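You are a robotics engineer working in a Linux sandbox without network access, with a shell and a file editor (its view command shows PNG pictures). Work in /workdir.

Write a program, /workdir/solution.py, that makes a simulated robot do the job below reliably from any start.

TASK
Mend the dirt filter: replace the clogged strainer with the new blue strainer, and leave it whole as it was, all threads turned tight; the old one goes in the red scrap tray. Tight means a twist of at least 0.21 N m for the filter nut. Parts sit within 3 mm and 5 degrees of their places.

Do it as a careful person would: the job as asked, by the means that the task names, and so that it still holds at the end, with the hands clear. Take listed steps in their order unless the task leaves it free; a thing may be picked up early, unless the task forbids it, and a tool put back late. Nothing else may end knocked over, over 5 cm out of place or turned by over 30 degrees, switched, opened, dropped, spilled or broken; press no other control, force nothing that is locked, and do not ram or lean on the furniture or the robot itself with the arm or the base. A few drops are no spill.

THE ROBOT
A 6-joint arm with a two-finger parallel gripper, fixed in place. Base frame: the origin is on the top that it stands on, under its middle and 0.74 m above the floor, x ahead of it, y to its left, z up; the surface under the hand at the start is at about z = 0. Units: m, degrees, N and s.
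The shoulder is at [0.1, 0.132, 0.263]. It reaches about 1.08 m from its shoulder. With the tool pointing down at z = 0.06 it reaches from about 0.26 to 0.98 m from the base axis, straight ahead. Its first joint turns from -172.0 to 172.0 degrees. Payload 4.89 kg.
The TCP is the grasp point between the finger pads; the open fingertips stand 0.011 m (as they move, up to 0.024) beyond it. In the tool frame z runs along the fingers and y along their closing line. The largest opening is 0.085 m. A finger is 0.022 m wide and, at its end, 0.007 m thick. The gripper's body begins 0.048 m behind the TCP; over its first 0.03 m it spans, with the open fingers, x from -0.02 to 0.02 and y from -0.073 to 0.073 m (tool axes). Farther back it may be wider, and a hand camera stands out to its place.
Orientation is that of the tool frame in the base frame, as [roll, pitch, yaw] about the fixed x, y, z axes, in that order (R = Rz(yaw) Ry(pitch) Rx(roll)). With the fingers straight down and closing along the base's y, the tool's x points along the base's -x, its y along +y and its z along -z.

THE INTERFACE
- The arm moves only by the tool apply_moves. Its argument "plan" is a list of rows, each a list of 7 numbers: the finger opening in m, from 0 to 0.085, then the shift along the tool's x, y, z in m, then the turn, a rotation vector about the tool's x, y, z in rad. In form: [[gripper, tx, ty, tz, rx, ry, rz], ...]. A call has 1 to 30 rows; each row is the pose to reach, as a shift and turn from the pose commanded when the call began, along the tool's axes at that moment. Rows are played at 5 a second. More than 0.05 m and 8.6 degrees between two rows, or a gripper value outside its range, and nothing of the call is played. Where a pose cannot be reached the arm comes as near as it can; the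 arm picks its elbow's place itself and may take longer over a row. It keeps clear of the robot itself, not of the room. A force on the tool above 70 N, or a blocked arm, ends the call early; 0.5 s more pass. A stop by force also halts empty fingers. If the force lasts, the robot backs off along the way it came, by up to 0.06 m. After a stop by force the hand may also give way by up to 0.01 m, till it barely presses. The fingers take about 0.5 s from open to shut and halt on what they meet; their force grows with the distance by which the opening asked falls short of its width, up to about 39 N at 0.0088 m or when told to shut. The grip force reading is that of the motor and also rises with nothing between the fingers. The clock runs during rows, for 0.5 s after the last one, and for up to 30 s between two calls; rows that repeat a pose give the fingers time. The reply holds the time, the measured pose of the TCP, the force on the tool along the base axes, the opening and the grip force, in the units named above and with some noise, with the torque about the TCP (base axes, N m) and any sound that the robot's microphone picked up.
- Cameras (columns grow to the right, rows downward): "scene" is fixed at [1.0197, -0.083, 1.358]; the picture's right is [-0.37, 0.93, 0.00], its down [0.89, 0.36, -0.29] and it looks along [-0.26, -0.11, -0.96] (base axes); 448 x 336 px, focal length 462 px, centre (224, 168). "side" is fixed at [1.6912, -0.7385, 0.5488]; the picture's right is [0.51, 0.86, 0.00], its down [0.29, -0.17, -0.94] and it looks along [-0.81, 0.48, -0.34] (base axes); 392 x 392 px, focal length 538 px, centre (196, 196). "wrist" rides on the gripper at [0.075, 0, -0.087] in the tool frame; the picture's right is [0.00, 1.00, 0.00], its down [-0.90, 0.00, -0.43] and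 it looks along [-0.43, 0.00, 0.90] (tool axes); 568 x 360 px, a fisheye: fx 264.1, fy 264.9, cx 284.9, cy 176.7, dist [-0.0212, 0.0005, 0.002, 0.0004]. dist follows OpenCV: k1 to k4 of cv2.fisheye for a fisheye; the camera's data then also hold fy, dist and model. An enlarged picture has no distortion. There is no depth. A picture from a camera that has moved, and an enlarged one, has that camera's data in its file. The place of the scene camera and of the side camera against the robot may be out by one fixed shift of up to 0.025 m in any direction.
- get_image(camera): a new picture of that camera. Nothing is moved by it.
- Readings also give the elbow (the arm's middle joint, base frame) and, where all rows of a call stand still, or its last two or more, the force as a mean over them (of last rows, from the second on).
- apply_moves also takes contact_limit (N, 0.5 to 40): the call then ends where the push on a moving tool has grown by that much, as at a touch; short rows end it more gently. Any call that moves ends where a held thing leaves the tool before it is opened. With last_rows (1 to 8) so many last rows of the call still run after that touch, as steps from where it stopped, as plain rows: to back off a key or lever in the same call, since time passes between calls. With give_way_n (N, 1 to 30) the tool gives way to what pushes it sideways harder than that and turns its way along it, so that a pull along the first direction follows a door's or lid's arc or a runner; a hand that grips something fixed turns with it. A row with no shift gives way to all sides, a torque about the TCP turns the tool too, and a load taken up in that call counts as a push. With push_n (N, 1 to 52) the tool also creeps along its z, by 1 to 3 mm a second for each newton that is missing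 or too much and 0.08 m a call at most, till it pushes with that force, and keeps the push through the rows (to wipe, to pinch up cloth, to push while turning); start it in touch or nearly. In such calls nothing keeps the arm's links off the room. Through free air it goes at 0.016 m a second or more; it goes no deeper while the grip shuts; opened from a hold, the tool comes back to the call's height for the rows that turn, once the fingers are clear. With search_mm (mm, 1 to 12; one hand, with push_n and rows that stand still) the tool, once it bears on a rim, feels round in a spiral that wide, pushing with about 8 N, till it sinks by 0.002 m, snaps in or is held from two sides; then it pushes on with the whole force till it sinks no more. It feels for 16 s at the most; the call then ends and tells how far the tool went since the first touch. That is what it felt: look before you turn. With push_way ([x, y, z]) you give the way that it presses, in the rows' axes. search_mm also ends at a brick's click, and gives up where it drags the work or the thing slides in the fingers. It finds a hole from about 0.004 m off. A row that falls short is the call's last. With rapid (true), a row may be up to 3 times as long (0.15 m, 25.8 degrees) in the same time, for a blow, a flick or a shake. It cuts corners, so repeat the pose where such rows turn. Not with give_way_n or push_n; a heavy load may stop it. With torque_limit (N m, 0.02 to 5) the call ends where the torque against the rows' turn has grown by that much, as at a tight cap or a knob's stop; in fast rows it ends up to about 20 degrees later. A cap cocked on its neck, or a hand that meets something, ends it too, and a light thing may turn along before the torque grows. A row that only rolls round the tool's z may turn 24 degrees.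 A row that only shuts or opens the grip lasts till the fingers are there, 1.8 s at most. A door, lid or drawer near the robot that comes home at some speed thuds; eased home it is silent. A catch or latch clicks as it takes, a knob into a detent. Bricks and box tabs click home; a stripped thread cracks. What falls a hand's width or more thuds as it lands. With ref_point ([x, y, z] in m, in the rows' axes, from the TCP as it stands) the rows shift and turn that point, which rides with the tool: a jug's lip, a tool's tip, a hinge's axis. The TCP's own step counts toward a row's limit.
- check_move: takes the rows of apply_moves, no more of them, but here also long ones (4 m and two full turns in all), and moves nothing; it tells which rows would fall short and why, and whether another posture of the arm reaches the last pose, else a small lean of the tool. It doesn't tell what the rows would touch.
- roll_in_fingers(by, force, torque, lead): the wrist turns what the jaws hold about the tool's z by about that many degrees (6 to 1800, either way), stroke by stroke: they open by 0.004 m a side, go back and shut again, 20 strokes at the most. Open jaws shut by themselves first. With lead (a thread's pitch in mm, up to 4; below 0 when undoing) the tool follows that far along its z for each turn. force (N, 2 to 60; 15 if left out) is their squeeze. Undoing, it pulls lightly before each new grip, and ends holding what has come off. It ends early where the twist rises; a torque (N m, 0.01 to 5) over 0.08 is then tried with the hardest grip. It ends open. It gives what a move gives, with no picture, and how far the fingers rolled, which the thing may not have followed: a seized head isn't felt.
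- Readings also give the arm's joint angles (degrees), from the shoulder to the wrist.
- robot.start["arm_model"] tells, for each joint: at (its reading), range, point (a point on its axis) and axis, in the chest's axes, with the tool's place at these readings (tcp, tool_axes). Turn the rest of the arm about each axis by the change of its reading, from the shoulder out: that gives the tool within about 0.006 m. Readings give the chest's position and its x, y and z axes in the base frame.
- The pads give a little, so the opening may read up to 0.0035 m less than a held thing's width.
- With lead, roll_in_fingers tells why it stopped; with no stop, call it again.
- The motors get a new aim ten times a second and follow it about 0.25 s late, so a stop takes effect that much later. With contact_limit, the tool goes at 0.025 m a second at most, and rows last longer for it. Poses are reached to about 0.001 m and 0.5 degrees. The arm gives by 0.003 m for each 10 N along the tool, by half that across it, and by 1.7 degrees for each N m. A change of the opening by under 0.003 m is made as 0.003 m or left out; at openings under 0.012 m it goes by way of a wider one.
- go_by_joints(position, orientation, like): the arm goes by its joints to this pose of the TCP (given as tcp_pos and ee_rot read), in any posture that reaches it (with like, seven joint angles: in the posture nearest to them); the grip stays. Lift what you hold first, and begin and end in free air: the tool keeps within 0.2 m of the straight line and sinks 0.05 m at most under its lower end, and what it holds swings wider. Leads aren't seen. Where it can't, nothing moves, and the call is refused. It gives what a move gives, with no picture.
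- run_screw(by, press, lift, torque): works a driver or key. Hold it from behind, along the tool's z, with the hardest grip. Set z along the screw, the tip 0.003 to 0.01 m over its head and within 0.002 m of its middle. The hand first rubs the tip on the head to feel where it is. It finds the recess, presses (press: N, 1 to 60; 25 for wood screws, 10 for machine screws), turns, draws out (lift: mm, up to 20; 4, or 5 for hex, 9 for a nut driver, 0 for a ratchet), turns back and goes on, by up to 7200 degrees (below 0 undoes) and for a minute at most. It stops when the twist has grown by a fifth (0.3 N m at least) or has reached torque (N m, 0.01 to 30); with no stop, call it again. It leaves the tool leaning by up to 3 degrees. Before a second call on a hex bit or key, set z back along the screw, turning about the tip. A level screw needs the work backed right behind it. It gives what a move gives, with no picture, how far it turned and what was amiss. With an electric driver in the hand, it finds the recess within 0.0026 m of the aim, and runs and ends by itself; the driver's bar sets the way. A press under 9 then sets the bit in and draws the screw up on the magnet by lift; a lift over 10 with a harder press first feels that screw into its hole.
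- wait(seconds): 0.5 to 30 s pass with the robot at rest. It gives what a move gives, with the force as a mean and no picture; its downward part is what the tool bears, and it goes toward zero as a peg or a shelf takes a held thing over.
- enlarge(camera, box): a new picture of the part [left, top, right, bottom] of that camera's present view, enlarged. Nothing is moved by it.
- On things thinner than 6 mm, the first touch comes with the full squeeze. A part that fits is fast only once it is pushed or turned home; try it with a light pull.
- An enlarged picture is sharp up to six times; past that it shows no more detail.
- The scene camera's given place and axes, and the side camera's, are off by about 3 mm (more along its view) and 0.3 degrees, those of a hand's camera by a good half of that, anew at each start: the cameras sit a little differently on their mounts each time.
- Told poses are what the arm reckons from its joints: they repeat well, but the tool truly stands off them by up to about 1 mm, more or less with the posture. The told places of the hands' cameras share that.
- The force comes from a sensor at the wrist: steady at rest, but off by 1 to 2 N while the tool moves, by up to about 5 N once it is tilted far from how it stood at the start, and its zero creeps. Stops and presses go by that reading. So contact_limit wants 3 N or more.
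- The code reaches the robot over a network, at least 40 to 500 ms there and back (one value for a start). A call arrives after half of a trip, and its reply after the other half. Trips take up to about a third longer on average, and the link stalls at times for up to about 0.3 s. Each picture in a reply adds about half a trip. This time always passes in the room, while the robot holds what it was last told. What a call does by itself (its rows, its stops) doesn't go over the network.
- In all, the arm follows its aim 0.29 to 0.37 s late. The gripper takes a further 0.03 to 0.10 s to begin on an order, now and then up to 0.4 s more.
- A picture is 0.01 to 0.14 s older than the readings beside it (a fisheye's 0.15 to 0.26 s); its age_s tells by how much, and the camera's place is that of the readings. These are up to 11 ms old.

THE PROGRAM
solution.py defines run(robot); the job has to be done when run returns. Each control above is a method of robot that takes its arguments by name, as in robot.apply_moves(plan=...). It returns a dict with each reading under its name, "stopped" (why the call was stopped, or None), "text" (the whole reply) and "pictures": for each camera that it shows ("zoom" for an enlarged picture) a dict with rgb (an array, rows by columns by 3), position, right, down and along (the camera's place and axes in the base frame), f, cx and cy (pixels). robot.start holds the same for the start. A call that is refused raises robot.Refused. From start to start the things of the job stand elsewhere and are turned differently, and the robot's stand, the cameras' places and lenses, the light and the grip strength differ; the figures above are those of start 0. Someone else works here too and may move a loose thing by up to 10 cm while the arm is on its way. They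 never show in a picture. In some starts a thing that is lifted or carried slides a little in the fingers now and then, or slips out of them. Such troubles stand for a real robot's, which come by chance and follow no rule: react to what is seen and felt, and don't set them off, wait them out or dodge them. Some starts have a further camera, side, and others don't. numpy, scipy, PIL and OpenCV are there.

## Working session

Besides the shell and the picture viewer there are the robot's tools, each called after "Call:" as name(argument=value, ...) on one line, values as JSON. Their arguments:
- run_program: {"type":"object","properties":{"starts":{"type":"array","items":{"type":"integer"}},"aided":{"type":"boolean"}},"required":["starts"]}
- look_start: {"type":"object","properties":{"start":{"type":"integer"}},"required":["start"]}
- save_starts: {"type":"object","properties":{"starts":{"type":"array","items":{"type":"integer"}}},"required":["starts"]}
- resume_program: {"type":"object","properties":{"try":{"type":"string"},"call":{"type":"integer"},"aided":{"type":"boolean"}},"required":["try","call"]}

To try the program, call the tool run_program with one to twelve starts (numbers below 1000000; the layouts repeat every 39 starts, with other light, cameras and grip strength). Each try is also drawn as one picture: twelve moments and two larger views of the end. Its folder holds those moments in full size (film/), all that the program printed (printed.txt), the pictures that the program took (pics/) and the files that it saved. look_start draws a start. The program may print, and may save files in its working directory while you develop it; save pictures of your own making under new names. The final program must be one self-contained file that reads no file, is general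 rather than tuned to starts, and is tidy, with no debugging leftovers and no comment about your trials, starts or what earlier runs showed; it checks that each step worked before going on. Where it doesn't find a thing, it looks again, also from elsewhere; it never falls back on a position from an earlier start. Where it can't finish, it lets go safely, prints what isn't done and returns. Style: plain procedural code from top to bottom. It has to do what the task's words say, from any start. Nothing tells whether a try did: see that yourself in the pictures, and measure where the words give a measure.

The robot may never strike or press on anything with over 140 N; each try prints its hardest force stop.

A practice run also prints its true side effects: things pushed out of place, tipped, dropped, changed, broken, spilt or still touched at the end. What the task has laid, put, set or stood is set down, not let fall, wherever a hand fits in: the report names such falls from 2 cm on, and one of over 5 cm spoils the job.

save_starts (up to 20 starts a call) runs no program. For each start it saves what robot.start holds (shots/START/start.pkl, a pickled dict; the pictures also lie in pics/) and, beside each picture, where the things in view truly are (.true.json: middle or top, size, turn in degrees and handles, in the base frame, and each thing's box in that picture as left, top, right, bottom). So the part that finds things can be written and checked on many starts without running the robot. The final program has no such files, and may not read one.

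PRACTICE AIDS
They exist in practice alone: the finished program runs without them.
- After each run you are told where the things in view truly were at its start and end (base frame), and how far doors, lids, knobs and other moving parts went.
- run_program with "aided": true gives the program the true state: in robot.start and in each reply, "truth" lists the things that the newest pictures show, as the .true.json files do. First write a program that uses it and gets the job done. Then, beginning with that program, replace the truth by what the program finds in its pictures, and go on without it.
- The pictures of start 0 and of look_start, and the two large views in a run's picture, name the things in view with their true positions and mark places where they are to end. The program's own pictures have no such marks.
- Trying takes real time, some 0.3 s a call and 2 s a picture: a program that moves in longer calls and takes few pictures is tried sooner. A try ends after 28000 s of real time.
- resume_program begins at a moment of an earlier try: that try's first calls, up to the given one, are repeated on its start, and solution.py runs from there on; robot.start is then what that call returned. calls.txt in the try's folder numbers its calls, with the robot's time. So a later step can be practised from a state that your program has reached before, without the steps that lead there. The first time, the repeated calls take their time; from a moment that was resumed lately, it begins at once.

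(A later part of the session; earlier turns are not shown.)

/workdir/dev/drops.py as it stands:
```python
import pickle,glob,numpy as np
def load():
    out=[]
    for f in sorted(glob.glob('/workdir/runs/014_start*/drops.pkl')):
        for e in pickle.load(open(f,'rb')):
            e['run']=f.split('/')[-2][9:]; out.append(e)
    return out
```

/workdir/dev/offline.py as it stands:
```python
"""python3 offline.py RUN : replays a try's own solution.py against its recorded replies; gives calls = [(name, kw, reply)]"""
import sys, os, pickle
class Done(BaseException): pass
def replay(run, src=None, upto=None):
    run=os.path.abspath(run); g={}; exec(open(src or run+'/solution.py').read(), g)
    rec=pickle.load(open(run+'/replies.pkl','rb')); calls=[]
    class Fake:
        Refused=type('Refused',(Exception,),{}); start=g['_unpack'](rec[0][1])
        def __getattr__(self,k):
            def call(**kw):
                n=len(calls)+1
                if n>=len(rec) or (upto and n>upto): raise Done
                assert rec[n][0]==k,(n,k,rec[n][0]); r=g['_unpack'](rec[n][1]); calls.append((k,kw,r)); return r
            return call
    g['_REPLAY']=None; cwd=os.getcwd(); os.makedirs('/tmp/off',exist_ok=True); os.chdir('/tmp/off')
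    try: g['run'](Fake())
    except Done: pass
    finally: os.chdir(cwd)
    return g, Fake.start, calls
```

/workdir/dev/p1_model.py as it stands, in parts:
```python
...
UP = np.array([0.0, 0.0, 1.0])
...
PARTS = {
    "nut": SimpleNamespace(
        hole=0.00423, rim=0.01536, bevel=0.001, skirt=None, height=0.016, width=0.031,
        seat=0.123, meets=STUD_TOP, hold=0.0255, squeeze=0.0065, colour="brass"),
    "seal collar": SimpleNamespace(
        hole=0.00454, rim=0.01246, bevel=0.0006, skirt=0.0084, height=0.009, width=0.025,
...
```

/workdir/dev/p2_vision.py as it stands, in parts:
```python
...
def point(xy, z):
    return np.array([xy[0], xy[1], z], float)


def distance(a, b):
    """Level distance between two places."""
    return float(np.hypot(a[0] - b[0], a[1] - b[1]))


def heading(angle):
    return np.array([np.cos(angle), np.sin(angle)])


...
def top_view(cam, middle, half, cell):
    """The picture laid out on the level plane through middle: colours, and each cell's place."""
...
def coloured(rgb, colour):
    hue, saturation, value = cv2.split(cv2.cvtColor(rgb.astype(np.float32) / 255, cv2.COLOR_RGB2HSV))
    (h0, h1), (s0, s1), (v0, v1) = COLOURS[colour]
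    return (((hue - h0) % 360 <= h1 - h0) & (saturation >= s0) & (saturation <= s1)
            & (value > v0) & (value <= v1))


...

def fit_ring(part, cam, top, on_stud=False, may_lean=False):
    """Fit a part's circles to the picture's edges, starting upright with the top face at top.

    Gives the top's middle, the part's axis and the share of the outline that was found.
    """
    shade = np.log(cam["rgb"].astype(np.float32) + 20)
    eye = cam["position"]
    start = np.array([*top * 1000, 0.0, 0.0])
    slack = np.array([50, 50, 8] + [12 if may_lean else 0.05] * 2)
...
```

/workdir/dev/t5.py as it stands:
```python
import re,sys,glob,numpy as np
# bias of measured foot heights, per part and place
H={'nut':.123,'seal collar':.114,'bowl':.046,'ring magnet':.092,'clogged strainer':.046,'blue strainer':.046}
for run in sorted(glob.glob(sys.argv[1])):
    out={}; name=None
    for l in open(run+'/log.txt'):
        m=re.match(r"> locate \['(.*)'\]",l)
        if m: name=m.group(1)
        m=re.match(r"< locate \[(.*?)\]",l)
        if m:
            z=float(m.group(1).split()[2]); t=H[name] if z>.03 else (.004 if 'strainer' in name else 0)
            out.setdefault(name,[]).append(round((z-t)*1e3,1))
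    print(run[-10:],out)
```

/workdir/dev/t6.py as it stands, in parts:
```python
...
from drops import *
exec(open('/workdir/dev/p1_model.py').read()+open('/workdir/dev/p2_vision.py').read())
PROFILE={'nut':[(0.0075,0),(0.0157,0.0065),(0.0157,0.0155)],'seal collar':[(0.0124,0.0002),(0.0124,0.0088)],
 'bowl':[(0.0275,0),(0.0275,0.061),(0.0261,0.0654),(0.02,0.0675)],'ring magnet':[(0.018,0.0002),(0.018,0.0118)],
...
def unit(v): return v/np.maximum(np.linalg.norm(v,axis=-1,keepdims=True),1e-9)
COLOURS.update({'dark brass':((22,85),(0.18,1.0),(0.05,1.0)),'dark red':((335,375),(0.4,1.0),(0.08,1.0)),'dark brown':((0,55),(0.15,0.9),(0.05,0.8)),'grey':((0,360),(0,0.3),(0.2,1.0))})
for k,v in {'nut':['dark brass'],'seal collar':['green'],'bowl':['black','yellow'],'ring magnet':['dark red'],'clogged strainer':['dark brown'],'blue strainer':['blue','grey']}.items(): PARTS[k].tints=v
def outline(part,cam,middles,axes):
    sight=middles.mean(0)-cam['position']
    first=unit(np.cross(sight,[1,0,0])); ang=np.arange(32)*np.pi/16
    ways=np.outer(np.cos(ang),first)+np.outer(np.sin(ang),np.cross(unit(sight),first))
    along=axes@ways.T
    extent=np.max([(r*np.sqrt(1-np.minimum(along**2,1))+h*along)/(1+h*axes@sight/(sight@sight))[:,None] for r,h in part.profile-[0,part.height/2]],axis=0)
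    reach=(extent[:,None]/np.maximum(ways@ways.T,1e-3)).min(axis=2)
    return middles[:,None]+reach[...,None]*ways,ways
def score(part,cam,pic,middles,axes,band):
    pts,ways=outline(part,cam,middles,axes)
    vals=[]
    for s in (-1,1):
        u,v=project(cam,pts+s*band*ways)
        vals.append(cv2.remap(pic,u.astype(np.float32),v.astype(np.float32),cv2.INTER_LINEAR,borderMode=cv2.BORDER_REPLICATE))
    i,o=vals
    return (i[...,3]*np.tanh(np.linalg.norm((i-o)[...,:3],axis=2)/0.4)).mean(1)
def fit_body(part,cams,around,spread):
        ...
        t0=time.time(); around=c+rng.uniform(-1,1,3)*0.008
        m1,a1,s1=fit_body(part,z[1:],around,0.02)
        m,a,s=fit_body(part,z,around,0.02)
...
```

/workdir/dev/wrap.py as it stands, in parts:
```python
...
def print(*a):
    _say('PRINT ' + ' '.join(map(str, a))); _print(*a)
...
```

View /tmp/fit.png

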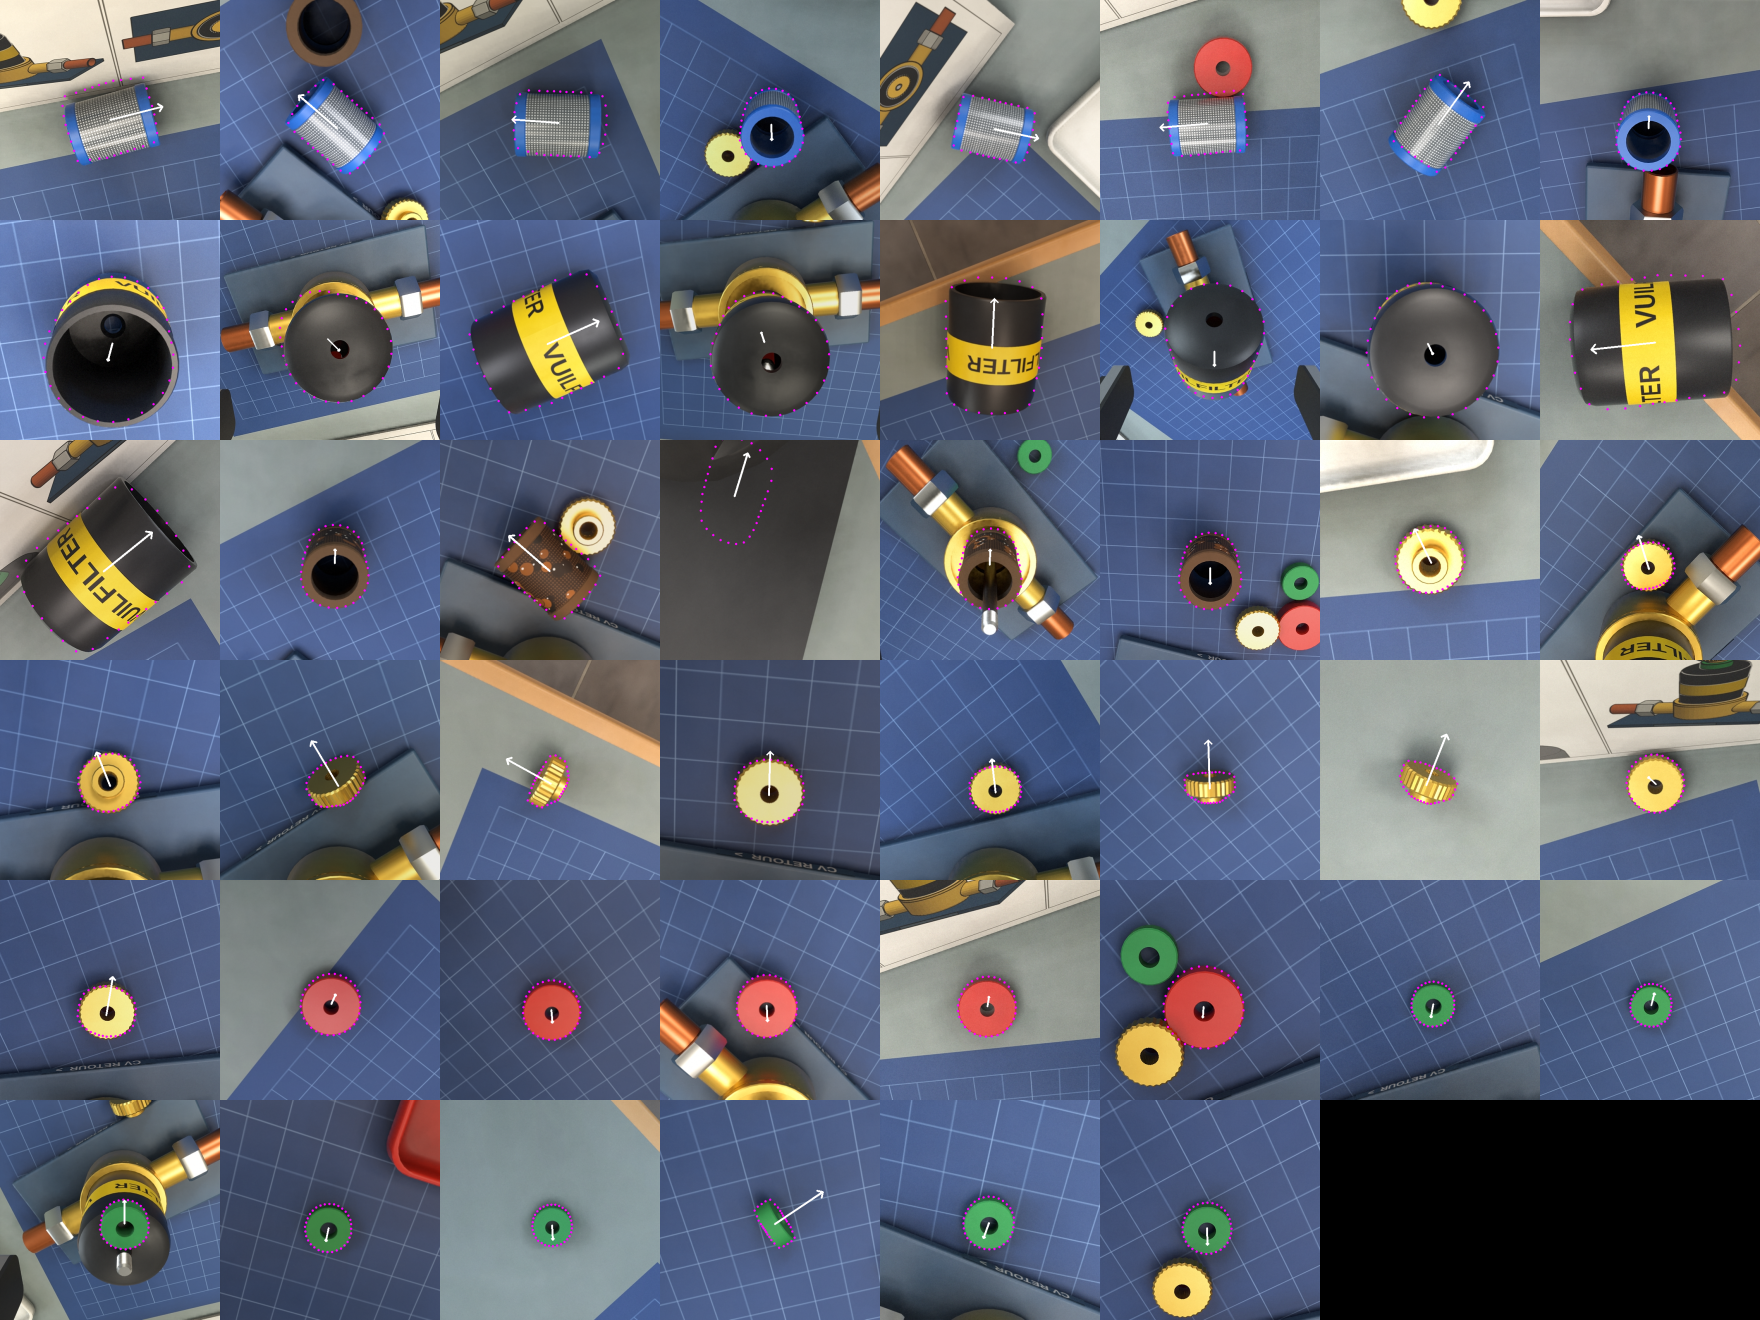

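```bash
cd /workdir && python3 - <<'E'
s=open('dev/t6.py').read()
a=s.index('def outline'); b=s.index("def score")
s=s[:a]+'''def farthest(part, axes, ways):
    along=(ways*axes).sum(-1,keepdims=True)
    across=ways-along*axes
    radius,height=(part.profile-[0,part.height/2]).T
    best=(radius*np.linalg.norm(across,axis=-1,keepdims=True)+height*along).argmax(-1)[...,None]
    return radius[best]*unit(across)+height[best]*axes
def outline(part,cam,middles,axes):
    sight=unit(middles.mean(0)-cam['position'])
    first=unit(np.cross(sight,[1,0,0])); ang=np.arange(36)*np.pi/18
    ways=np.outer(np.cos(ang),first)+np.outer(np.sin(ang),np.cross(sight,first))
    return middles[:,None]+farthest(part,axes[:,None],ways),ways
'''+s[b:]
s=s.replace("['black','yellow']","['black']").replace("['blue','grey']","['blue']").replace("[(0.0075,0),(0.0157,0.0065),(0.0157,0.0155)]","[(0.0075,0),(0.0155,0.0068),(0.0155,0.015)]")
s=s.replace("m1,a1,s1=fit_body(part,z[1:],around,0.02)","m1,a1,s1=fit_body(part,z[:1],around,0.02)").replace('2 view','1 view')
open('dev/t6.py','w').write(s)
E
python3 dev/t6.py
```

```text
blue strainer    42 tilt   90 | 1 view [ 4.  1. -9.]   95 0.83 | 3 views [ 1. -0. -0.]   90 0.56  2.9s
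blue strainer    43 tilt   90 | 1 view [  4. -13. -28.]   93 0.90 | 3 views [ 1. -1. -1.]   90 0.78  3.1s
blue strainer    46 tilt   90 | 1 view [ 12. -11.  15.]   82 0.79 | 3 views [ 1.  0. -0.]   89 0.75  3.2s
blue strainer    53 tilt    0 | 1 view [0. 0. 0.]    2 0.88 | 3 views [ 0.  0. -0.]    1 0.86  3.2s
blue strainer    54 tilt   90 | 1 view [ 2.  1. -7.]   86 0.86 | 3 views [ 0.  1. -1.]   88 0.68  3.0s
blue strainer    55 tilt   90 | 1 view [ 2. -0. -6.]   83 0.82 | 3 views [-0. -0. -1.]   88 0.68  3.1s
blue strainer    56 tilt   90 | 1 view [ 1.  0. -4.]   92 0.86 | 3 views [ 1.  0. -2.]   90 0.83  3.1s
blue strainer    57 tilt    0 | 1 view [-13.  -7.  28.]   94 0.89 | 3 views [-0. -1. -0.]  180 0.86  3.2s
bowl             40 tilt  180 | 1 view [-10. -13. -20.]  162 0.83 | 3 views [-2. -4. -2.]   11 0.61  3.4s
bowl             42 tilt   22 | 1 view [16. -3.  0.]   71 0.79 | 3 views [ 3. -3. -0.]   18 0.53  3.3s
bowl             43 tilt   90 | 1 view [ 0.  2. -6.]   86 0.68 | 3 views [ 3.  3. -1.]   87 0.49  3.3s
bowl             46 tilt   14 | 1 view [ 3. -2. -2.]   17 0.81 | 3 views [ 2. -1. -6.]  165 0.62  3.4s
bowl             51 tilt   90 | 1 view [-1. -2. -4.]   90 0.88 | 3 views [-1. -2. -2.]   90 0.83  3.2s
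bowl             53 tilt   54 | 1 view [  1.  -9. -45.]  116 0.80 | 3 views [-0.  0. -1.]   53 0.72  3.3s
bowl             54 tilt   12 | 1 view [-21.   1. -12.]   83 0.74 | 3 views [ 0. -2. -7.]  168 0.56  3.3s
bowl             55 tilt   88 | 1 view [ 2. -3. -4.]   83 0.96 | 3 views [-0.  0. -1.]   88 0.82  3.1s
bowl             57 tilt   90 | 1 view [ 2.  1. -4.]   95 0.92 | 3 views [ 0. -0. -0.]   91 0.77  3.3s
clogged strainer 43 tilt  180 | 1 view [ 0.  0. -1.]    2 0.79 | 3 views [ 1. -0. -1.]    1 0.74  3.2s
clogged strainer 51 tilt   94 | 1 view [  2. -11. -43.]   85 0.85 | 3 views [-0. -2. -2.]   86 0.65  3.3s
clogged strainer 54 tilt   90 | 1 view [-18.  42. -19.]   89 0.03 | 3 views [-4. 46. -3.]   93 0.01  3.2s
clogged strainer 56 tilt    0 | 1 view [-1. -1. -3.]    1 0.90 | 3 views [-0.  1. -1.]  179 0.83  3.1s
clogged strainer 57 tilt    0 | 1 view [-1. -0. -1.]    1 0.83 | 3 views [-0. -0. -1.]  179 0.74  3.2s
nut              40 tilt  180 | 1 view [  3.   1. -19.]   76 0.96 | 3 views [1. 1. 1.]  159 0.87  3.0s
nut              42 tilt    0 | 1 view [  6.  -1. -14.]   17 1.00 | 3 views [1. 1. 8.]  154 0.91  3.1s
nut              43 tilt  157 | 1 view [ 1. -1. -3.]  166 0.99 | 3 views [ 0. -1. -5.]   15 0.91  3.2s
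nut              46 tilt   72 | 1 view [ 0. -0. -1.]   72 0.92 | 3 views [ 0. -0.  0.]   71 0.91  3.1s
nut              49 tilt   90 | 1 view [-0.  0.  1.]   97 0.94 | 3 views [0. 0. 1.]   90 0.90  3.2s
nut              51 tilt    0 | 1 view [ -5.  -7. -10.]  168 1.00 | 3 views [-1. -1.  1.]   15 0.91  3.2s
nut              53 tilt    0 | 1 view [ 3.  1. -7.]  132 1.00 | 3 views [2. 1. 7.]  154 0.86  3.1s
nut              54 tilt   90 | 1 view [-1.  1. -2.]  111 0.86 | 3 views [ 0.  1. -1.]   98 0.85  3.0s
nut              55 tilt   90 | 1 view [1. 1. 3.]  119 0.91 | 3 views [ 0.  0. -1.]   87 0.88  3.2s
nut              56 tilt    0 | 1 view [ 2.  1. -3.]  172 0.96 | 3 views [-1.  0.  7.]  162 0.93  3.1s
nut              57 tilt    0 | 1 view [-3. -7. -8.]  163 1.00 | 3 views [-1. -2.  7.]  156 0.84  3.2s
ring magnet      43 tilt  180 | 1 view [  1.  -5. -12.]  160 0.97 | 3 views [ 1. -0. -0.]    8 0.81  3.1s
ring magnet      51 tilt    0 | 1 view [ -5.  -2. -11.]  160 0.97 | 3 views [-1. -1. -1.]    4 0.92  3.1s
ring magnet      54 tilt  180 | 1 view [-0. -0. -3.]    7 0.97 | 3 views [-0.  0. -1.]    2 0.94  3.1s
ring magnet      55 tilt    0 | 1 view [ 3. -1. -9.]  123 0.92 | 3 views [-0. -1. -1.]    6 0.81  3.0s
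ring magnet      57 tilt  180 | 1 view [ -4.  -4. -16.]  164 0.98 | 3 views [-1. -0. -1.]  170 0.84  3.2s
seal collar      40 tilt  180 | 1 view [ -4.  -3. -14.]   20 0.94 | 3 views [ 0. -1. -2.]    3 0.88  3.1s
seal collar      42 tilt    0 | 1 view [ -6.  -2. -15.]  160 0.92 | 3 views [-0. -0. -1.]  178 0.87  3.1s
seal collar      46 tilt  180 | 1 view [ 2. -2. -6.]   95 0.96 | 3 views [ 0. -0. -0.]  177 0.88  3.1s
seal collar      51 tilt  180 | 1 view [ -4.   0. -10.]   18 0.92 | 3 views [-1. -2. -1.]  176 0.86  3.1s
seal collar      53 tilt    0 | 1 view [-0. -1. -5.]   95 0.87 | 3 views [ 0. -0. -1.]  179 0.86  3.1s
seal collar      54 tilt   90 | 1 view [-1. -0. -8.]   89 0.89 | 3 views [ 0.  1. -1.]   90 0.83  2.9s
seal collar      56 tilt    0 | 1 view [ -3.  -4. -13.]   57 0.93 | 3 views [ 0. -0. -0.]    5 0.88  3.2s
seal collar      57 tilt    0 | 1 view [ -4.  -5. -17.]   21 0.94 | 3 views [-0. -0. -1.]  178 0.88  3.1s
```

```bash
cd /workdir && cat > dev/t7.py <<'E'
import sys; sys.path.insert(0,'/workdir/dev')
from t6 import *
D=[e for e in load() if e['truth'] and e['truth']['centre'][2]>-0.01]
W={'nut':(.5,.5,-1),'seal collar':(-.5,1,-.5),'ring magnet':(1,-1,0),'clogged strainer':(1,0,-1),'blue strainer':(-1,0,1),'bowl':(-.3,-.3,-.4)}
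def cands(name,cam,around,mode):
    part=PARTS[name]; cell=0.002
    rgb,places=top_view(cam,point(around,part.width/2),0.26,cell)
    diff=rgb.astype(np.float32)-cv2.medianBlur(rgb,int(2.6*part.width/cell)|1)
    mask=coloured(rgb,part.colour)
    if mode==0: w=mask*np.linalg.norm(diff,axis=2)
    elif mode==1: w=mask*np.maximum(diff@np.float32(W[name]),0)
    elif mode==2: w=mask*np.maximum(diff@np.float32(W[name]),0)**2
    w=w.astype(np.float32)
    s=cv2.GaussianBlur(w,(0,0),0.4*part.width/cell)-1.0*cv2.GaussianBlur(w,(0,0),1.0*part.width/cell)
    out=[]
    for _ in range(12):
        i=np.unravel_index(s.argmax(),s.shape); out.append((places[i],s[i])); s[np.linalg.norm(places-places[i],axis=2)<0.05]=-1e9
    return out
for e in sorted(D,key=lambda e:e['name']):
    cam=[c for k,c in e['views'] if k=='wide'][-1]; c=np.array(e['truth']['centre'])
    sight=c-cam['position']; ap=cam['position']+sight*(cam['position'][2]-PARTS[e['name']].width/2)/-sight[2]
    around=cam['position']+0.075*-heading(e['yaw']).tolist()[0]*np.array([1,0,0])
    line=f"{e['name']:17s}{e['run']} tilt {e['truth']['tilt']:4d} off {distance(ap,around):.2f}"
    for mode in (0,1,2):
        cs=cands(e['name'],cam,around,mode); d=[distance(p,ap) for p,_ in cs]; k=int(np.argmin(d))
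        line+=f" | rank {k if d[k]<0.03 else -1:2d} d={d[k]*1000:3.0f} s={cs[k][1]:6.0f}/{cs[0][1]:6.0f}"
    print(line)
E
python3 dev/t7.py
```

```text
blue strainer    42 tilt   90 off 0.16 | rank  1 d= 26 s=     9/    31 | rank  1 d= 19 s=    10/    18 | rank  1 d= 19 s=  1005/  1041
blue strainer    43 tilt   90 off 0.05 | rank  9 d= 24 s=     9/    37 | rank  4 d= 22 s=     7/    15 | rank  4 d= 23 s=   434/  1342
blue strainer    46 tilt   90 off 0.09 | rank  1 d= 22 s=    15/    23 | rank  1 d= 20 s=     8/    13 | rank  1 d= 19 s=   582/   717
blue strainer    53 tilt    0 off 0.09 | rank  2 d=  2 s=    28/    36 | rank  0 d=  3 s=    15/    15 | rank  0 d=  5 s=  1130/  1130
blue strainer    54 tilt   90 off 0.23 | rank  0 d= 24 s=    28/    28 | rank  0 d= 21 s=    19/    19 | rank  0 d= 21 s=  1954/  1954
blue strainer    55 tilt   90 off 0.21 | rank  1 d= 23 s=    22/    35 | rank  1 d= 25 s=    10/    21 | rank  1 d= 24 s=  1020/  1409
blue strainer    56 tilt   90 off 0.15 | rank  1 d= 23 s=    13/    29 | rank  1 d= 25 s=     9/    17 | rank  1 d= 24 s=   592/   988
blue strainer    57 tilt    0 off 0.12 | rank  0 d=  2 s=    24/    24 | rank  0 d=  4 s=    13/    13 | rank  0 d=  2 s=   865/   865
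bowl             40 tilt  180 off 0.23 | rank  1 d= 21 s=    53/    62 | rank  1 d= 21 s=    29/    36 | rank  1 d= 23 s=  2548/  4161
bowl             42 tilt   22 off 0.04 | rank  3 d= 28 s=    30/    54 | rank  6 d= 22 s=     7/    29 | rank  8 d= 18 s=   379/  3994
bowl             43 tilt   90 off 0.24 | rank  3 d= 25 s=    32/    69 | rank  2 d= 27 s=    18/    40 | rank  3 d= 29 s=  1130/  5100
bowl             46 tilt   14 off 0.10 | rank  3 d= 26 s=    20/    25 | rank  6 d= 25 s=     6/    14 | rank  6 d= 24 s=   236/   837
bowl             51 tilt   90 off 0.30 | rank -1 d= 32 s=    38/    40 | rank -1 d= 33 s=    24/    24 | rank -1 d= 33 s=  1432/  2201
bowl             53 tilt   54 off 0.04 | rank -1 d= 32 s=    40/    65 | rank -1 d= 31 s=    22/    38 | rank -1 d= 34 s=  1210/  3176
bowl             54 tilt   12 off 0.06 | rank  3 d=  9 s=    29/    56 | rank  3 d=  5 s=    14/    32 | rank  5 d=  4 s=   610/  4004
bowl             55 tilt   88 off 0.36 | rank  1 d= 18 s=    36/    74 | rank  1 d= 19 s=    20/    42 | rank  1 d= 19 s=  1500/  4184
bowl             57 tilt   90 off 0.23 | rank  4 d= 27 s=    26/    33 | rank  2 d= 27 s=    16/    17 | rank  2 d= 25 s=  1031/  1358
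clogged strainer 43 tilt  180 off 0.11 | rank  4 d= 11 s=    10/    26 | rank  4 d= 11 s=    10/    21 | rank  6 d= 12 s=   695/  3098
clogged strainer 51 tilt   94 off 0.04 | rank  1 d=  1 s=    28/    66 | rank  0 d=  4 s=    32/    32 | rank  0 d=  6 s=  2225/  2225
clogged strainer 54 tilt   90 off 0.38 | rank -1 d=299 s=     1/    66 | rank -1 d=298 s=     1/    27 | rank -1 d=297 s=    30/  3362
clogged strainer 56 tilt    0 off 0.01 | rank  0 d=  1 s=    39/    39 | rank  0 d=  7 s=    28/    28 | rank  1 d= 12 s=  1805/  1869
clogged strainer 57 tilt    0 off 0.10 | rank  0 d=  8 s=    19/    19 | rank  1 d=  6 s=    20/    21 | rank  1 d=  5 s=  1684/  3168
nut              40 tilt  180 off 0.20 | rank  2 d=  6 s=    49/    58 | rank  1 d=  6 s=    41/    42 | rank  0 d=  8 s=  5118/  5118
nut              42 tilt    0 off 0.05 | rank  1 d=  2 s=    79/    90 | rank  2 d= 17 s=    18/    41 | rank  1 d= 16 s=  2028/  4498
nut              43 tilt  157 off 0.03 | rank  0 d=  1 s=    62/    62 | rank  0 d=  2 s=    49/    49 | rank  0 d=  2 s=  6704/  6704
nut              46 tilt   72 off 0.14 | rank  3 d=  0 s=    41/    72 | rank  1 d=  0 s=    32/    37 | rank  0 d=  0 s=  3724/  3724
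nut              49 tilt   90 off 0.32 | rank -1 d=114 s=    12/    55 | rank -1 d=114 s=    10/    43 | rank -1 d=114 s=   437/  4375
nut              51 tilt    0 off 0.06 | rank  1 d=  0 s=    75/    88 | rank  0 d=  0 s=    48/    48 | rank  0 d=  0 s=  5467/  5467
nut              53 tilt    0 off 0.07 | rank  0 d=  0 s=    85/    85 | rank  0 d=  2 s=    52/    52 | rank  0 d=  2 s=  7021/  7021
nut              54 tilt   90 off 0.19 | rank  1 d=  5 s=    51/    61 | rank  0 d=  5 s=    50/    50 | rank  0 d=  4 s=  7388/  7388
nut              55 tilt   90 off 0.29 | rank  1 d=  9 s=    61/    64 | rank  1 d= 15 s=    45/    47 | rank  1 d= 16 s=  4082/  5161
nut              56 tilt    0 off 0.22 | rank -1 d= 99 s=     7/    60 | rank -1 d= 48 s=     0/    46 | rank -1 d= 94 s=     1/  5135
nut              57 tilt    0 off 0.06 | rank  0 d=  1 s=    84/    84 | rank  0 d=  1 s=    51/    51 | rank  0 d=  1 s=  6322/  6322
ring magnet      43 tilt  180 off 0.20 | rank -1 d=250 s=     2/    23 | rank -1 d=252 s=     1/    26 | rank -1 d=255 s=    78/  2084
ring magnet      51 tilt    0 off 0.18 | rank  0 d=  2 s=    64/    64 | rank  0 d=  2 s=    64/    64 | rank  0 d=  2 s=  9015/  9015
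ring magnet      54 tilt  180 off 0.02 | rank  0 d=  3 s=    59/    59 | rank  0 d=  3 s=    57/    57 | rank  0 d=  3 s=  7595/  7595
ring magnet      55 tilt    0 off 0.23 | rank  0 d=  0 s=    48/    48 | rank  0 d=  0 s=    45/    45 | rank  0 d=  0 s=  5423/  5423
ring magnet      57 tilt  180 off 0.08 | rank  0 d=  1 s=    57/    57 | rank  0 d=  1 s=    54/    54 | rank  0 d=  2 s=  7026/  7026
seal collar      40 tilt  180 off 0.09 | rank  2 d=  2 s=    32/    92 | rank  0 d=  2 s=    31/    31 | rank  0 d=  2 s=  2269/  2269
seal collar      42 tilt    0 off 0.26 | rank  0 d= 12 s=     8/     8 | rank  0 d= 10 s=     5/     5 | rank  0 d= 12 s=   221/   221
seal collar      46 tilt  180 off 0.13 | rank  0 d=  1 s=    38/    38 | rank  0 d=  1 s=    30/    30 | rank  0 d=  1 s=  1872/  1872
seal collar      51 tilt  180 off 0.31 | rank  2 d=  2 s=    31/    75 | rank  0 d=  3 s=    30/    30 | rank  0 d=  3 s=  2038/  2038
seal collar      53 tilt    0 off 0.27 | rank  0 d=  6 s=    45/    45 | rank  0 d=  6 s=    16/    16 | rank  0 d=  6 s=   821/   821
seal collar      54 tilt   90 off 0.17 | rank  0 d=  2 s=    33/    33 | rank  0 d=  2 s=    26/    26 | rank  0 d=  2 s=  2034/  2034
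seal collar      56 tilt    0 off 0.07 | rank  0 d=  0 s=    34/    34 | rank  0 d=  0 s=    32/    32 | rank  0 d=  0 s=  2414/  2414
seal collar      57 tilt    0 off 0.09 | rank  0 d=  1 s=    29/    29 | rank  0 d=  1 s=    26/    26 | rank  0 d=  1 s=  1721/  1721
```

```bash
cd /workdir && nproc && cat > dev/t8.py <<'E'
import sys; sys.path.insert(0,'/workdir/dev')
import os; os.environ['OMP_NUM_THREADS']='1'
from t6 import *
from multiprocessing import Pool
D=[e for e in load() if e['truth'] and e['truth']['centre'][2]>-0.01]
NM={'nut':'filter nut','bowl':'filter bowl'}
def one(a):
    i,name=a; e=D[i]; part=PARTS[name]; z=[c for k,c in e['views'] if k=='zoom']; c=np.array(e['truth']['centre'])
    cam=[c for k,c in e['views'] if k=='wide'][-1]; cell=0.002
    rgb,places=top_view(cam,point(c,part.width/2),0.14,cell)
    w=coloured(rgb,part.colour)*np.linalg.norm(rgb.astype(np.float32)-cv2.medianBlur(rgb,int(2.6*part.width/cell)|1),axis=2)
    s=cv2.GaussianBlur(w,(0,0),0.4*part.width/cell)-cv2.GaussianBlur(w,(0,0),part.width/cell)
    s[np.linalg.norm(places[...,:2]-c[:2],axis=2)>0.06]=-1
    if s.max()<5: return None
    around=places[np.unravel_index(s.argmax(),s.shape)]
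    m,a,sc=fit_body(part,z,around,0.03)
    t=[t for t in e['all'] if t['name']==NM.get(name,name)]
    true=bool(t) and np.linalg.norm(m-t[0]['centre'])<0.015
    low=m[2]+farthest(part,a,-UP)[2]
    return name,true,round(sc,2),round(low*1000),round(distance(m,e['stud'])*1000),e['run'],e['name'],round(float(s.max()))
if __name__=='__main__':
    cv2.setNumThreads(1)
    R=[r for r in Pool(4).map(one,[(i,n) for i in range(len(D)) for n in PARTS]) if r]
    for n in PARTS:
        print(n,'TRUE',sorted(r[2:4] for r in R if r[0]==n and r[1]))
        print('   false',sorted([r[2:] for r in R if r[0]==n and not r[1]],reverse=True)[:8])
E
python3 dev/t8.py 2>&1 | sed 's/np.float[0-9]*//g'
```

```text
2
nut TRUE [((0.25), -2), ((0.52), 3), ((0.58), 0), ((0.76), -4), ((0.78), 0), ((0.8), -7), ((0.84), 3), ((0.85), -2), ((0.85), 3), ((0.86), 1), ((0.86), 3), ((0.87), -4), ((0.88), -1), ((0.9), 1), ((0.91), -2), ((0.91), 0), ((0.91), 11), ((0.92), 4)]
   false [((0.8), 29, 307, '51', 'bowl', 48), ((0.73), 35, 205, '57', 'bowl', 62), ((0.73), 32, 185, '43', 'bowl', 84), ((0.72), 14, 25, '56', 'clogged strainer', 81), ((0.71), 35, 403, '55', 'bowl', 68), ((0.63), 30, 23, '54', 'ring magnet', 58), ((0.62), -44, 5, '46', 'seal collar', 55), ((0.56), -33, 9, '46', 'bowl', 49)]
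seal collar TRUE [((0.45), -9), ((0.8), 0), ((0.81), -1), ((0.83), -2), ((0.86), -2), ((0.86), 0), ((0.87), -1), ((0.88), -2), ((0.88), -1), ((0.88), -1), ((0.88), 0)]
   false [((0.36), 49, 25, '46', 'seal collar', 38), ((0.17), 40, 43, '42', 'nut', 8), ((0.0), 0, 26, '46', 'nut', 20)]
bowl TRUE [((0.49), -1), ((0.6), -5), ((0.62), -5), ((0.77), -2), ((0.82), -2), ((0.84), -1)]
   false [((0.48), -28, 65, '51', 'clogged strainer', 10), ((0.48), -32, 105, '57', 'clogged strainer', 21), ((0.46), 72, 20, '46', 'seal collar', 17), ((0.45), 20, 37, '46', 'bowl', 20), ((0.45), -11, 27, '56', 'seal collar', 21), ((0.43), 12, 32, '53', 'blue strainer', 7), ((0.43), 10, 213, '42', 'blue strainer', 21), ((0.43), 5, 35, '42', 'nut', 15)]
ring magnet TRUE [((0.6), -20), ((0.77), -2), ((0.8), -3), ((0.84), -3), ((0.92), -1), ((0.94), 8)]
   false [((0.58), -3, 319, '51', 'seal collar', 23)]
clogged strainer TRUE [((0.65), -1), ((0.66), 44), ((0.73), -2), ((0.74), -1)]
   false [((0.6), -1, 326, '51', 'bowl', 14), ((0.57), 38, 1, '42', 'nut', 20), ((0.53), 13, 1, '46', 'seal collar', 20), ((0.53), 1, 53, '46', 'nut', 10), ((0.51), 28, 175, '43', 'blue strainer', 7), ((0.51), 13, 5, '43', 'nut', 15), ((0.48), 19, 201, '42', 'blue strainer', 13), ((0.47), 7, 14, '53', 'nut', 14)]
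blue strainer TRUE [((0.56), -1), ((0.68), -1), ((0.68), -1), ((0.75), -1), ((0.78), -1), ((0.82), -2), ((0.86), -1), ((0.87), -1)]
   false [((0.56), -20, 293, '49', 'nut', 23), ((0.55), -4, 116, '42', 'nut', 5), ((0.52), -21, 77, '57', 'nut', 6), ((0.5), -25, 168, '54', 'nut', 7), ((0.49), -21, 148, '57', 'bowl', 9), ((0.48), -22, 167, '43', 'clogged strainer', 6), ((0.47), 0, 92, '43', 'nut', 8), ((0.47), -14, 81, '53', 'nut', 7)]
```

```bash
cd /workdir; for s in 1 3 5 6 7 8 9 11 12 13; do echo -n "$s: "; awk '/> put_on_stud/{name=$3$4; on=0} /< present_to_stud/{on=1; printf "\n   %s",name} /> is_seated|> start_nut/{on=0} on&&/#[0-9]+ t=/{match($0,/n=[0-9]+/); n=substr($0,RSTART,RLENGTH); match($0,/p=\[[^]]*\]/); split(substr($0,RSTART+3,RLENGTH-4),p,", "); match($0,/F=\[[^]]*\]/); printf " | %s z=%s %s", n, p[3], substr($0,RSTART+2,RLENGTH-2)}' runs/012_start$s/log.txt | grep -E "n=10.*n=|^$" | cut -c1-330; done; python3 dev/t5.py 'runs/012_start*' 2>&1 | tail -12
```

```text
1: 
   ['ringmagnet'] | n=13 z=0.1449 [-0.4, -0.3, -2.0] | n=10 z=0.1444 [0.4, 0.2, -0.5] | n=8 z=0.1177 [-0.6, -0.6, 0.0] | n=1 z=0.1177 [-0.78, -0.45, -0.71]
   ['sealcollar'] | n=7 z=0.1444 [0.2, -1.4, -0.9] | n=10 z=0.1431 [-0.3, -0.6, 0.2] | n=3 z=0.1389 [-0.8, -0.8, 0.2] | n=1 z=0.1389 [-0.81, -0.88, -0.38]
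3: 
   ['sealcollar'] | n=7 z=0.1444 [0.3, 0.0, 1.0] | n=10 z=0.1434 [1.5, 0.0, 0.5] | n=3 z=0.1386 [0.6, 0.1, 1.7] | n=1 z=0.1385 [0.01, 0.38, 0.81]
5: 
6: 
7: 
8: 
9: 
   ['ringmagnet'] | n=13 z=0.1451 [0.6, 0.9, -1.0] | n=10 z=0.1439 [0.6, 0.9, -0.6] | n=8 z=0.1177 [0.0, 0.3, 0.5] | n=1 z=0.1176 [-0.12, 0.56, 0.05]
   ['sealcollar'] | n=7 z=0.1444 [0.2, 0.4, -0.2] | n=10 z=0.1435 [0.4, 0.6, -0.1] | n=3 z=0.1388 [0.0, 0.9, 0.7] | n=1 z=0.1387 [-0.03, 0.86, 0.32]
11: 
   ['ringmagnet'] | n=13 z=0.1454 [0.5, -0.2, 1.0] | n=10 z=0.1443 [0.5, -0.1, -0.3] | n=8 z=0.1174 [0.6, 0.1, 1.2] | n=1 z=0.1173 [0.54, 0.0, 0.9]
   ['sealcollar'] | n=7 z=0.1443 [1.1, -0.3, 1.0] | n=10 z=0.1433 [1.1, -0.3, 0.5] | n=3 z=0.1383 [0.2, -0.1, 0.6] | n=1 z=0.1383 [0.4, 0.11, 0.48]
12: 
   ['ringmagnet'] | n=13 z=0.1451 [1.0, -0.9, -0.7] | n=10 z=0.1437 [0.5, -0.8, -0.4] | n=8 z=0.1172 [0.7, -0.5, 0.9] | n=1 z=0.1172 [0.61, -0.28, 0.46]
13: 
   ['ringmagnet'] | n=13 z=0.1455 [0.7, -0.2, 0.5] | n=10 z=0.1455 [0.2, 0.5, 3.1] | n=8 z=0.1453 [0.8, -0.3, 0.4] | n=10 z=0.1441 [1.0, -0.7, -0.5] | n=8 z=0.1173 [0.5, 0.0, 1.6] | n=1 z=0.1175 [0.53, -0.11, 1.02]
012_start1 {'nut': [-1.1, -1.3], 'seal collar': [-0.4, -0.5, -0.8], 'bowl': [-0.5, -0.6, -0.6], 'ring magnet': [-0.4, -0.7, -0.5], 'clogged strainer': [-0.7, -0.8], 'blue strainer': [-0.9]}
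12_start10 {'nut': [-2.0], 'seal collar': [-0.2]}
12_start11 {'nut': [-0.8, -0.6], 'seal collar': [-0.9, -1.0, -1.3], 'bowl': [-0.7, -0.8, -1.0], 'ring magnet': [-1.1, -1.4, -1.2], 'clogged strainer': [-0.7, -0.9], 'blue strainer': [-1.1]}
12_start12 {'nut': [-1.6, -1.6], 'seal collar': [-0.6, -1.2, -1.4], 'bowl': [-0.7, -1.1, -0.8], 'ring magnet': [-1.1, -0.8, -0.9, -1.1], 'clogged strainer': [-1.0, -1.1], 'blue strainer': [-0.9, -1.3]}
12_start13 {'nut': [-2.2, -2.3], 'seal collar': [-0.4, -0.6, -0.7], 'bowl': [-0.5, -0.6, -0.6], 'ring magnet': [-0.8, -0.9, -0.7], 'clogged strainer': [-1.2, -1.0], 'blue strainer': [-1.3]}
012_start3 {'nut': [-1.4, -1.5], 'seal collar': [-0.1, -0.7, -0.7], 'bowl': [-0.3, -0.6, -0.5], 'ring magnet': [-0.1, -0.5, -0.6], 'clogged strainer': [-0.3, -0.5], 'blue strainer': [-0.5]}
012_start4 {'nut': [-0.3], 'seal collar': [-0.5, -0.7], 'bowl': [-0.9, -0.9], 'ring magnet': [-1.1, -0.7], 'clogged strainer': [-0.4, -1.0], 'blue strainer': [-1.5, -1.6, -1.3, -1.5, -0.8, -1.5, -1.0, -1.3]}
012_start5 {'nut': [-1.7, -1.8], 'seal collar': [-0.5, -1.3, -0.8], 'bowl': [-0.6, -0.9, -0.9], 'ring magnet': [-0.5, -0.8, -0.9], 'clogged strainer': [-0.8, -1.1], 'blue strainer': [-0.9]}
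012_start6 {'nut': [-0.2, -0.4], 'seal collar': [-0.7, -0.7, -1.1], 'bowl': [-0.9, -0.8, -0.8], 'ring magnet': [-1.0, -0.8, -1.2], 'clogged strainer': [-0.6, -1.0], 'blue strainer': [-0.7]}
012_start7 {'nut': [-1.8, -1.9], 'seal collar': [-0.7, -1.3, -1.1], 'bowl': [-1.0, -1.1, -1.1], 'ring magnet': [-1.2, -0.9, -1.3], 'clogged strainer': [-0.6, -0.9, -0.9], 'blue strainer': [-1.3]}
012_start8 {'nut': [-1.2, -1.2], 'seal collar': [-1.2, -1.3, -1.5], 'bowl': [-0.8, -1.3, -1.0], 'ring magnet': [-1.3, -1.4, -1.0], 'clogged strainer': [-0.7, -1.4], 'blue strainer': [-0.8]}
012_start9 {'nut': [-1.6, -1.5], 'seal collar': [-0.8, -1.0, -1.2], 'bowl': [-0.9, -1.1, -0.8], 'ring magnet': [-0.6, -1.0, -0.9], 'clogged strainer': [-0.7, -1.1], 'blue strainer': [-1.2]}
```

```bash
cd /workdir && cat > dev/t9.py <<'E'
import re,glob,sys,numpy as np
res={}
for d in sorted(glob.glob(sys.argv[1])):
    L=open(d+'/log.txt').read().split('\n')
    f=lambda s:np.array([float(x) for x in re.findall(r'-?\d+\.?\d*',s)])
    cal=[l for l in L if l.startswith('< calibrate')]
    if not cal: continue
    stud=f(cal[0].split('array')[2])[:2]
    head=None; cur=None; tr={}
    for i,l in enumerate(L):
        for m in re.finditer(r"\('([a-z ]+)', \[([^\]]*)\]",l): tr[m[1]]=f(m[2])
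        m=re.match(r"> present_to_stud \['([a-z ]+)'",l)
        if m: cur=m[1]
        m=re.search(r' r=\[([^\]]*)\]',l)
        if m: yaw=np.radians(f(m[1])[2])
        if l.startswith('< check_grasp True') and cur:
            top=f(L[i-1].split('array')[1])[:3]; t=tr[{'nut':'filter nut','bowl':'filter bowl'}.get(cur,cur)]
            e=(top[:2]-t[:2])-(stud-tr['filter head'][:2])
            res.setdefault(cur,[]).append([e@[np.cos(yaw),np.sin(yaw)],e@[-np.sin(yaw),np.cos(yaw)]]); cur=None
for k,v in res.items(): v=np.array(v)*1000; print(k,len(v),v.mean(0).round(2),v.std(0).round(2))
E
python3 dev/t9.py 'runs/012_start*'
```

```text
blue strainer 10 [-0.26 -0.09] [0.5  0.57]
ring magnet 10 [-0.59 -0.17] [0.6  0.53]
bowl 10 [-0.46 -0.18] [0.39 0.4 ]
seal collar 10 [-0.65 -0.14] [0.46 0.46]
nut 10 [-1.4   0.02] [0.44 0.39]
```

```bash
cd /workdir && cat > dev/mkset.py <<'E'
# collects every measure_ring call of recorded aided tries, with the truth, into /tmp/rings.pkl
import sys,glob,pickle,os,numpy as np; sys.path.insert(0,'/workdir/dev')
from offline import replay
out=[]
for d in sorted(glob.glob(sys.argv[1])):
    src=open(d+'/solution.py').read()+'''
_SET=[]
_mr2=measure_ring
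def measure_ring(part,cam,around,spread,rises=(0.0,),on_stud=False,may_lean=False):
    import inspect
    bot=[f.frame.f_locals['bot'] for f in inspect.stack() if 'bot' in f.frame.f_locals][0]
    name=[k for k,v in PARTS.items() if v is part][0]
    t=bot.robot.truth
    r=_mr2(part,cam,around,spread,rises,on_stud,may_lean)
    _SET.append(dict(name=name,cam=cam,around=around,spread=spread,rises=rises,on_stud=on_stud,may_lean=may_lean,stud=None if bot.stud is None else bot.stud.copy(),
      calibrated=bool(np.any(bot.mount)),truth=t.get({'nut':'filter nut','bowl':'filter bowl'}.get(name,name)),head=t.get('filter head'),tcp=bot.tcp,axes=bot.axes,top=r and r.top))
    return r
'''
    open('/tmp/src.py','w').write(src)
    g,_,_=replay(d,'/tmp/src.py')
    for e in g['_SET']: e['run']=os.path.basename(d)
    out+=[e for e in g['_SET'] if e['calibrated'] and e['top'] is not None]
pickle.dump(out,open('/tmp/rings.pkl','wb')); print(len(out))
E
python3 dev/mkset.py 'runs/012_start*' | tail -1
cat > dev/t10.py <<'E'
import sys,pickle
exec(open('/workdir/dev/p1_model.py').read()+open('/workdir/dev/p2_vision.py').read())
S=pickle.load(open('/tmp/rings.pkl','rb'))
def report(names=None,lean=None):
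    res={}
    for e in S:
        if names and e['name'] not in names: continue
        part=PARTS[e['name']]
        if e['truth'] is None or e['truth'][2]>2: continue
        f=fit_ring(part,e['cam'],e['top'],e['on_stud'],e['may_lean'] if lean is None else lean and e['may_lean'])
        t=np.array(e['truth'][1]); t[2]+=part.height/2
        d=f.top-t; d[:2]-=e['stud']-e['head'][1][:2]
        x=e['axes'][:,0]; y=e['axes'][:,1]
        kind='held' if e['may_lean'] else 'stud' if distance(t,e['stud'])<0.01 else 'mat'
        res.setdefault((e['name'],kind),[]).append([d@x*1000,d@y*1000,d[2]*1000,np.degrees(f.axis@x-x[2]),f.quality])
    for k,v in sorted(res.items()): v=np.array(v); print(f'{k[0]:17s}{k[1]:5s}',len(v),v.mean(0).round(2),v.std(0).round(2))
if __name__=='__main__':
    report(); print('nut, no lean'); report(['nut'],False)
E
python3 dev/t10.py
```

```text
333
blue strainer    held  11 [-0.49  0.09 -1.15  1.46  0.88] [0.58 0.54 0.88 4.42 0.13]
blue strainer    mat   30 [-0.41 -0.02 -1.11 -0.    0.98] [0.56 0.39 0.4  0.01 0.03]
blue strainer    stud  10 [-0.3   0.23 -0.69  0.    0.99] [0.5  0.51 0.24 0.   0.02]
bowl             held  21 [-0.49  0.15 -1.04 -0.2   0.94] [0.44 0.4  0.35 0.19 0.02]
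bowl             mat   22 [-0.62 -0.14 -0.81 -0.06  0.99] [0.41 0.49 0.3  0.09 0.02]
bowl             stud  21 [-0.47  0.14 -0.79 -0.02  0.98] [0.48 0.36 0.22 0.01 0.01]
clogged strainer held  11 [-0.51  0.07 -0.87 -0.19  0.94] [0.64 0.49 0.36 0.13 0.03]
clogged strainer mat   11 [-0.56 -0.05 -0.99 -0.01  0.99] [0.5  0.42 0.21 0.   0.  ]
clogged strainer stud  12 [-0.27  0.1  -0.71 -0.    0.98] [0.3  0.45 0.24 0.   0.01]
nut              held  22 [-1.29 -0.03 -1.69  1.22  0.99] [0.5  0.47 0.45 0.36 0.01]
nut              mat   22 [-0.76  0.01 -1.36  0.    1.  ] [0.43 0.59 0.57 0.   0.01]
nut              stud  10 [-0.06  0.09 -0.2   0.    1.  ] [0.21 0.13 0.19 0.   0.01]
ring magnet      held  21 [-0.74 -0.01 -1.25 -0.08  0.95] [0.57 0.51 0.34 0.29 0.03]
ring magnet      mat   23 [-0.45  0.19 -0.96 -0.01  1.  ] [0.44 0.36 0.31 0.01 0.  ]
ring magnet      stud  21 [-0.53  0.03 -0.97 -0.01  1.  ] [0.44 0.37 0.34 0.01 0.01]
seal collar      held  21 [-0.78  0.02 -1.29 -0.16  0.94] [0.47 0.48 0.3  0.21 0.03]
seal collar      mat   21 [-0.45  0.24 -1.5  -0.01  1.  ] [0.49 0.46 0.29 0.   0.  ]
seal collar      stud  22 [-0.37  0.04 -1.06 -0.22  1.  ] [0.46 0.31 0.29 0.98 0.  ]
nut, no lean
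nut              held  22 [-0.58 -0.03 -0.76  0.01  0.96] [0.46 0.47 0.42 0.   0.02]
nut              mat   22 [-0.76  0.01 -1.36  0.    1.  ] [0.43 0.59 0.57 0.   0.01]
nut              stud  10 [-0.06  0.09 -0.2   0.    1.  ] [0.21 0.13 0.19 0.   0.01]
```

```bash
cd /workdir && cat > dev/t11.py <<'E'
import sys; sys.path.insert(0,'/workdir/dev')
from t10 import *
for e in S:
    sh=-0.0011*(e['axes']@np.array([-0.43,0,0.9])); e['cam']=dict(e['cam'],position=e['cam']['position']+sh); e['top']=e['top']+sh
report()
for hole,rim,bevel in ((.00423,.01536,.0005),(.00423,.01536,.0015),(.00423,.0153,.001),(.0042,.01536,.001),(.00423,.01548,.001)):
    p=PARTS['nut']; p.hole,p.rim,p.bevel=hole,rim,bevel; print(hole,rim,bevel); report(['nut'])
E
python3 dev/t11.py
```

```text
blue strainer    held  11 [-0.02  0.09 -0.11  1.46  0.88] [0.58 0.54 0.86 4.42 0.13]
blue strainer    mat   30 [ 0.06 -0.02 -0.08 -0.    0.98] [0.56 0.39 0.39 0.01 0.03]
blue strainer    stud  10 [0.17 0.23 0.3  0.   0.99] [0.5  0.51 0.24 0.   0.02]
bowl             held  21 [-0.02  0.15 -0.05 -0.2   0.94] [0.44 0.4  0.35 0.19 0.02]
bowl             mat   22 [-0.14 -0.14  0.18 -0.06  0.99] [0.41 0.49 0.3  0.09 0.02]
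bowl             stud  21 [ 0.    0.14  0.2  -0.02  0.98] [0.48 0.36 0.22 0.01 0.01]
clogged strainer held  11 [-0.04  0.07  0.12 -0.19  0.94] [0.64 0.49 0.36 0.13 0.03]
clogged strainer mat   11 [-0.08 -0.05 -0.   -0.01  0.99] [0.5  0.42 0.21 0.   0.  ]
clogged strainer stud  12 [ 0.21  0.1   0.28 -0.    0.98] [0.3  0.45 0.24 0.   0.01]
nut              held  22 [-0.82 -0.03 -0.7   1.22  0.99] [0.5  0.47 0.45 0.36 0.01]
nut              mat   22 [-0.28  0.01 -0.37  0.    1.  ] [0.43 0.59 0.57 0.   0.01]
nut              stud  10 [0.41 0.09 0.79 0.   1.  ] [0.21 0.13 0.19 0.   0.01]
ring magnet      held  21 [-0.26 -0.01 -0.26 -0.08  0.95] [0.57 0.51 0.34 0.29 0.03]
ring magnet      mat   23 [ 0.02  0.19  0.03 -0.01  1.  ] [0.44 0.36 0.31 0.01 0.  ]
ring magnet      stud  21 [-0.06  0.03  0.02 -0.01  1.  ] [0.44 0.37 0.34 0.01 0.01]
seal collar      held  21 [-0.31  0.02 -0.3  -0.16  0.94] [0.47 0.48 0.3  0.21 0.03]
seal collar      mat   21 [ 0.02  0.24 -0.51 -0.01  1.  ] [0.49 0.46 0.29 0.   0.  ]
seal collar      stud  22 [ 0.11  0.04 -0.07 -0.22  1.  ] [0.46 0.31 0.29 0.98 0.  ]
0.00423 0.01536 0.0005
nut              held  22 [-0.68 -0.03 -0.53 -0.07  0.96] [0.49 0.47 0.46 0.33 0.02]
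nut              mat   22 [-0.62  0.01 -1.21 -0.    1.  ] [0.42 0.59 0.57 0.   0.01]
nut              stud  10 [-0.11  0.09 -0.1  -0.    0.99] [0.2  0.13 0.17 0.   0.01]
0.00423 0.01536 0.0015
nut              held  22 [-1.08 -0.03 -1.02  2.76  1.  ] [0.47 0.48 0.45 0.37 0.01]
nut              mat   22 [-0.    0.02  0.34  0.    0.97] [0.44 0.59 0.7  0.   0.03]
nut              stud  10 [0.84 0.09 1.52 0.01 0.96] [0.23 0.14 0.23 0.   0.02]
0.00423 0.0153 0.001
nut              held  22 [-0.81 -0.03 -0.68  1.38  0.99] [0.49 0.47 0.46 0.38 0.01]
nut              mat   22 [-0.18  0.01 -0.12  0.    0.99] [0.42 0.59 0.6  0.   0.01]
nut              stud  10 [0.53 0.09 0.99 0.   1.  ] [0.21 0.13 0.2  0.   0.01]
0.0042 0.01536 0.001
nut              held  22 [-0.32 -0.03 -0.06  0.96  0.97] [0.49 0.48 0.45 0.35 0.02]
nut              mat   22 [0.06 0.02 0.43 0.   1.  ] [0.43 0.59 0.57 0.   0.  ]
nut              stud  10 [0.71 0.09 1.27 0.   0.99] [0.2  0.14 0.17 0.   0.01]
0.00423 0.01548 0.001
nut              held  22 [-0.84 -0.03 -0.74  0.89  0.96] [0.5  0.47 0.46 0.36 0.02]
nut              mat   22 [-0.5   0.01 -0.89  0.    1.  ] [0.43 0.59 0.58 0.   0.  ]
nut              stud  10 [0.16 0.09 0.36 0.   0.99] [0.2  0.13 0.17 0.   0.01]
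```

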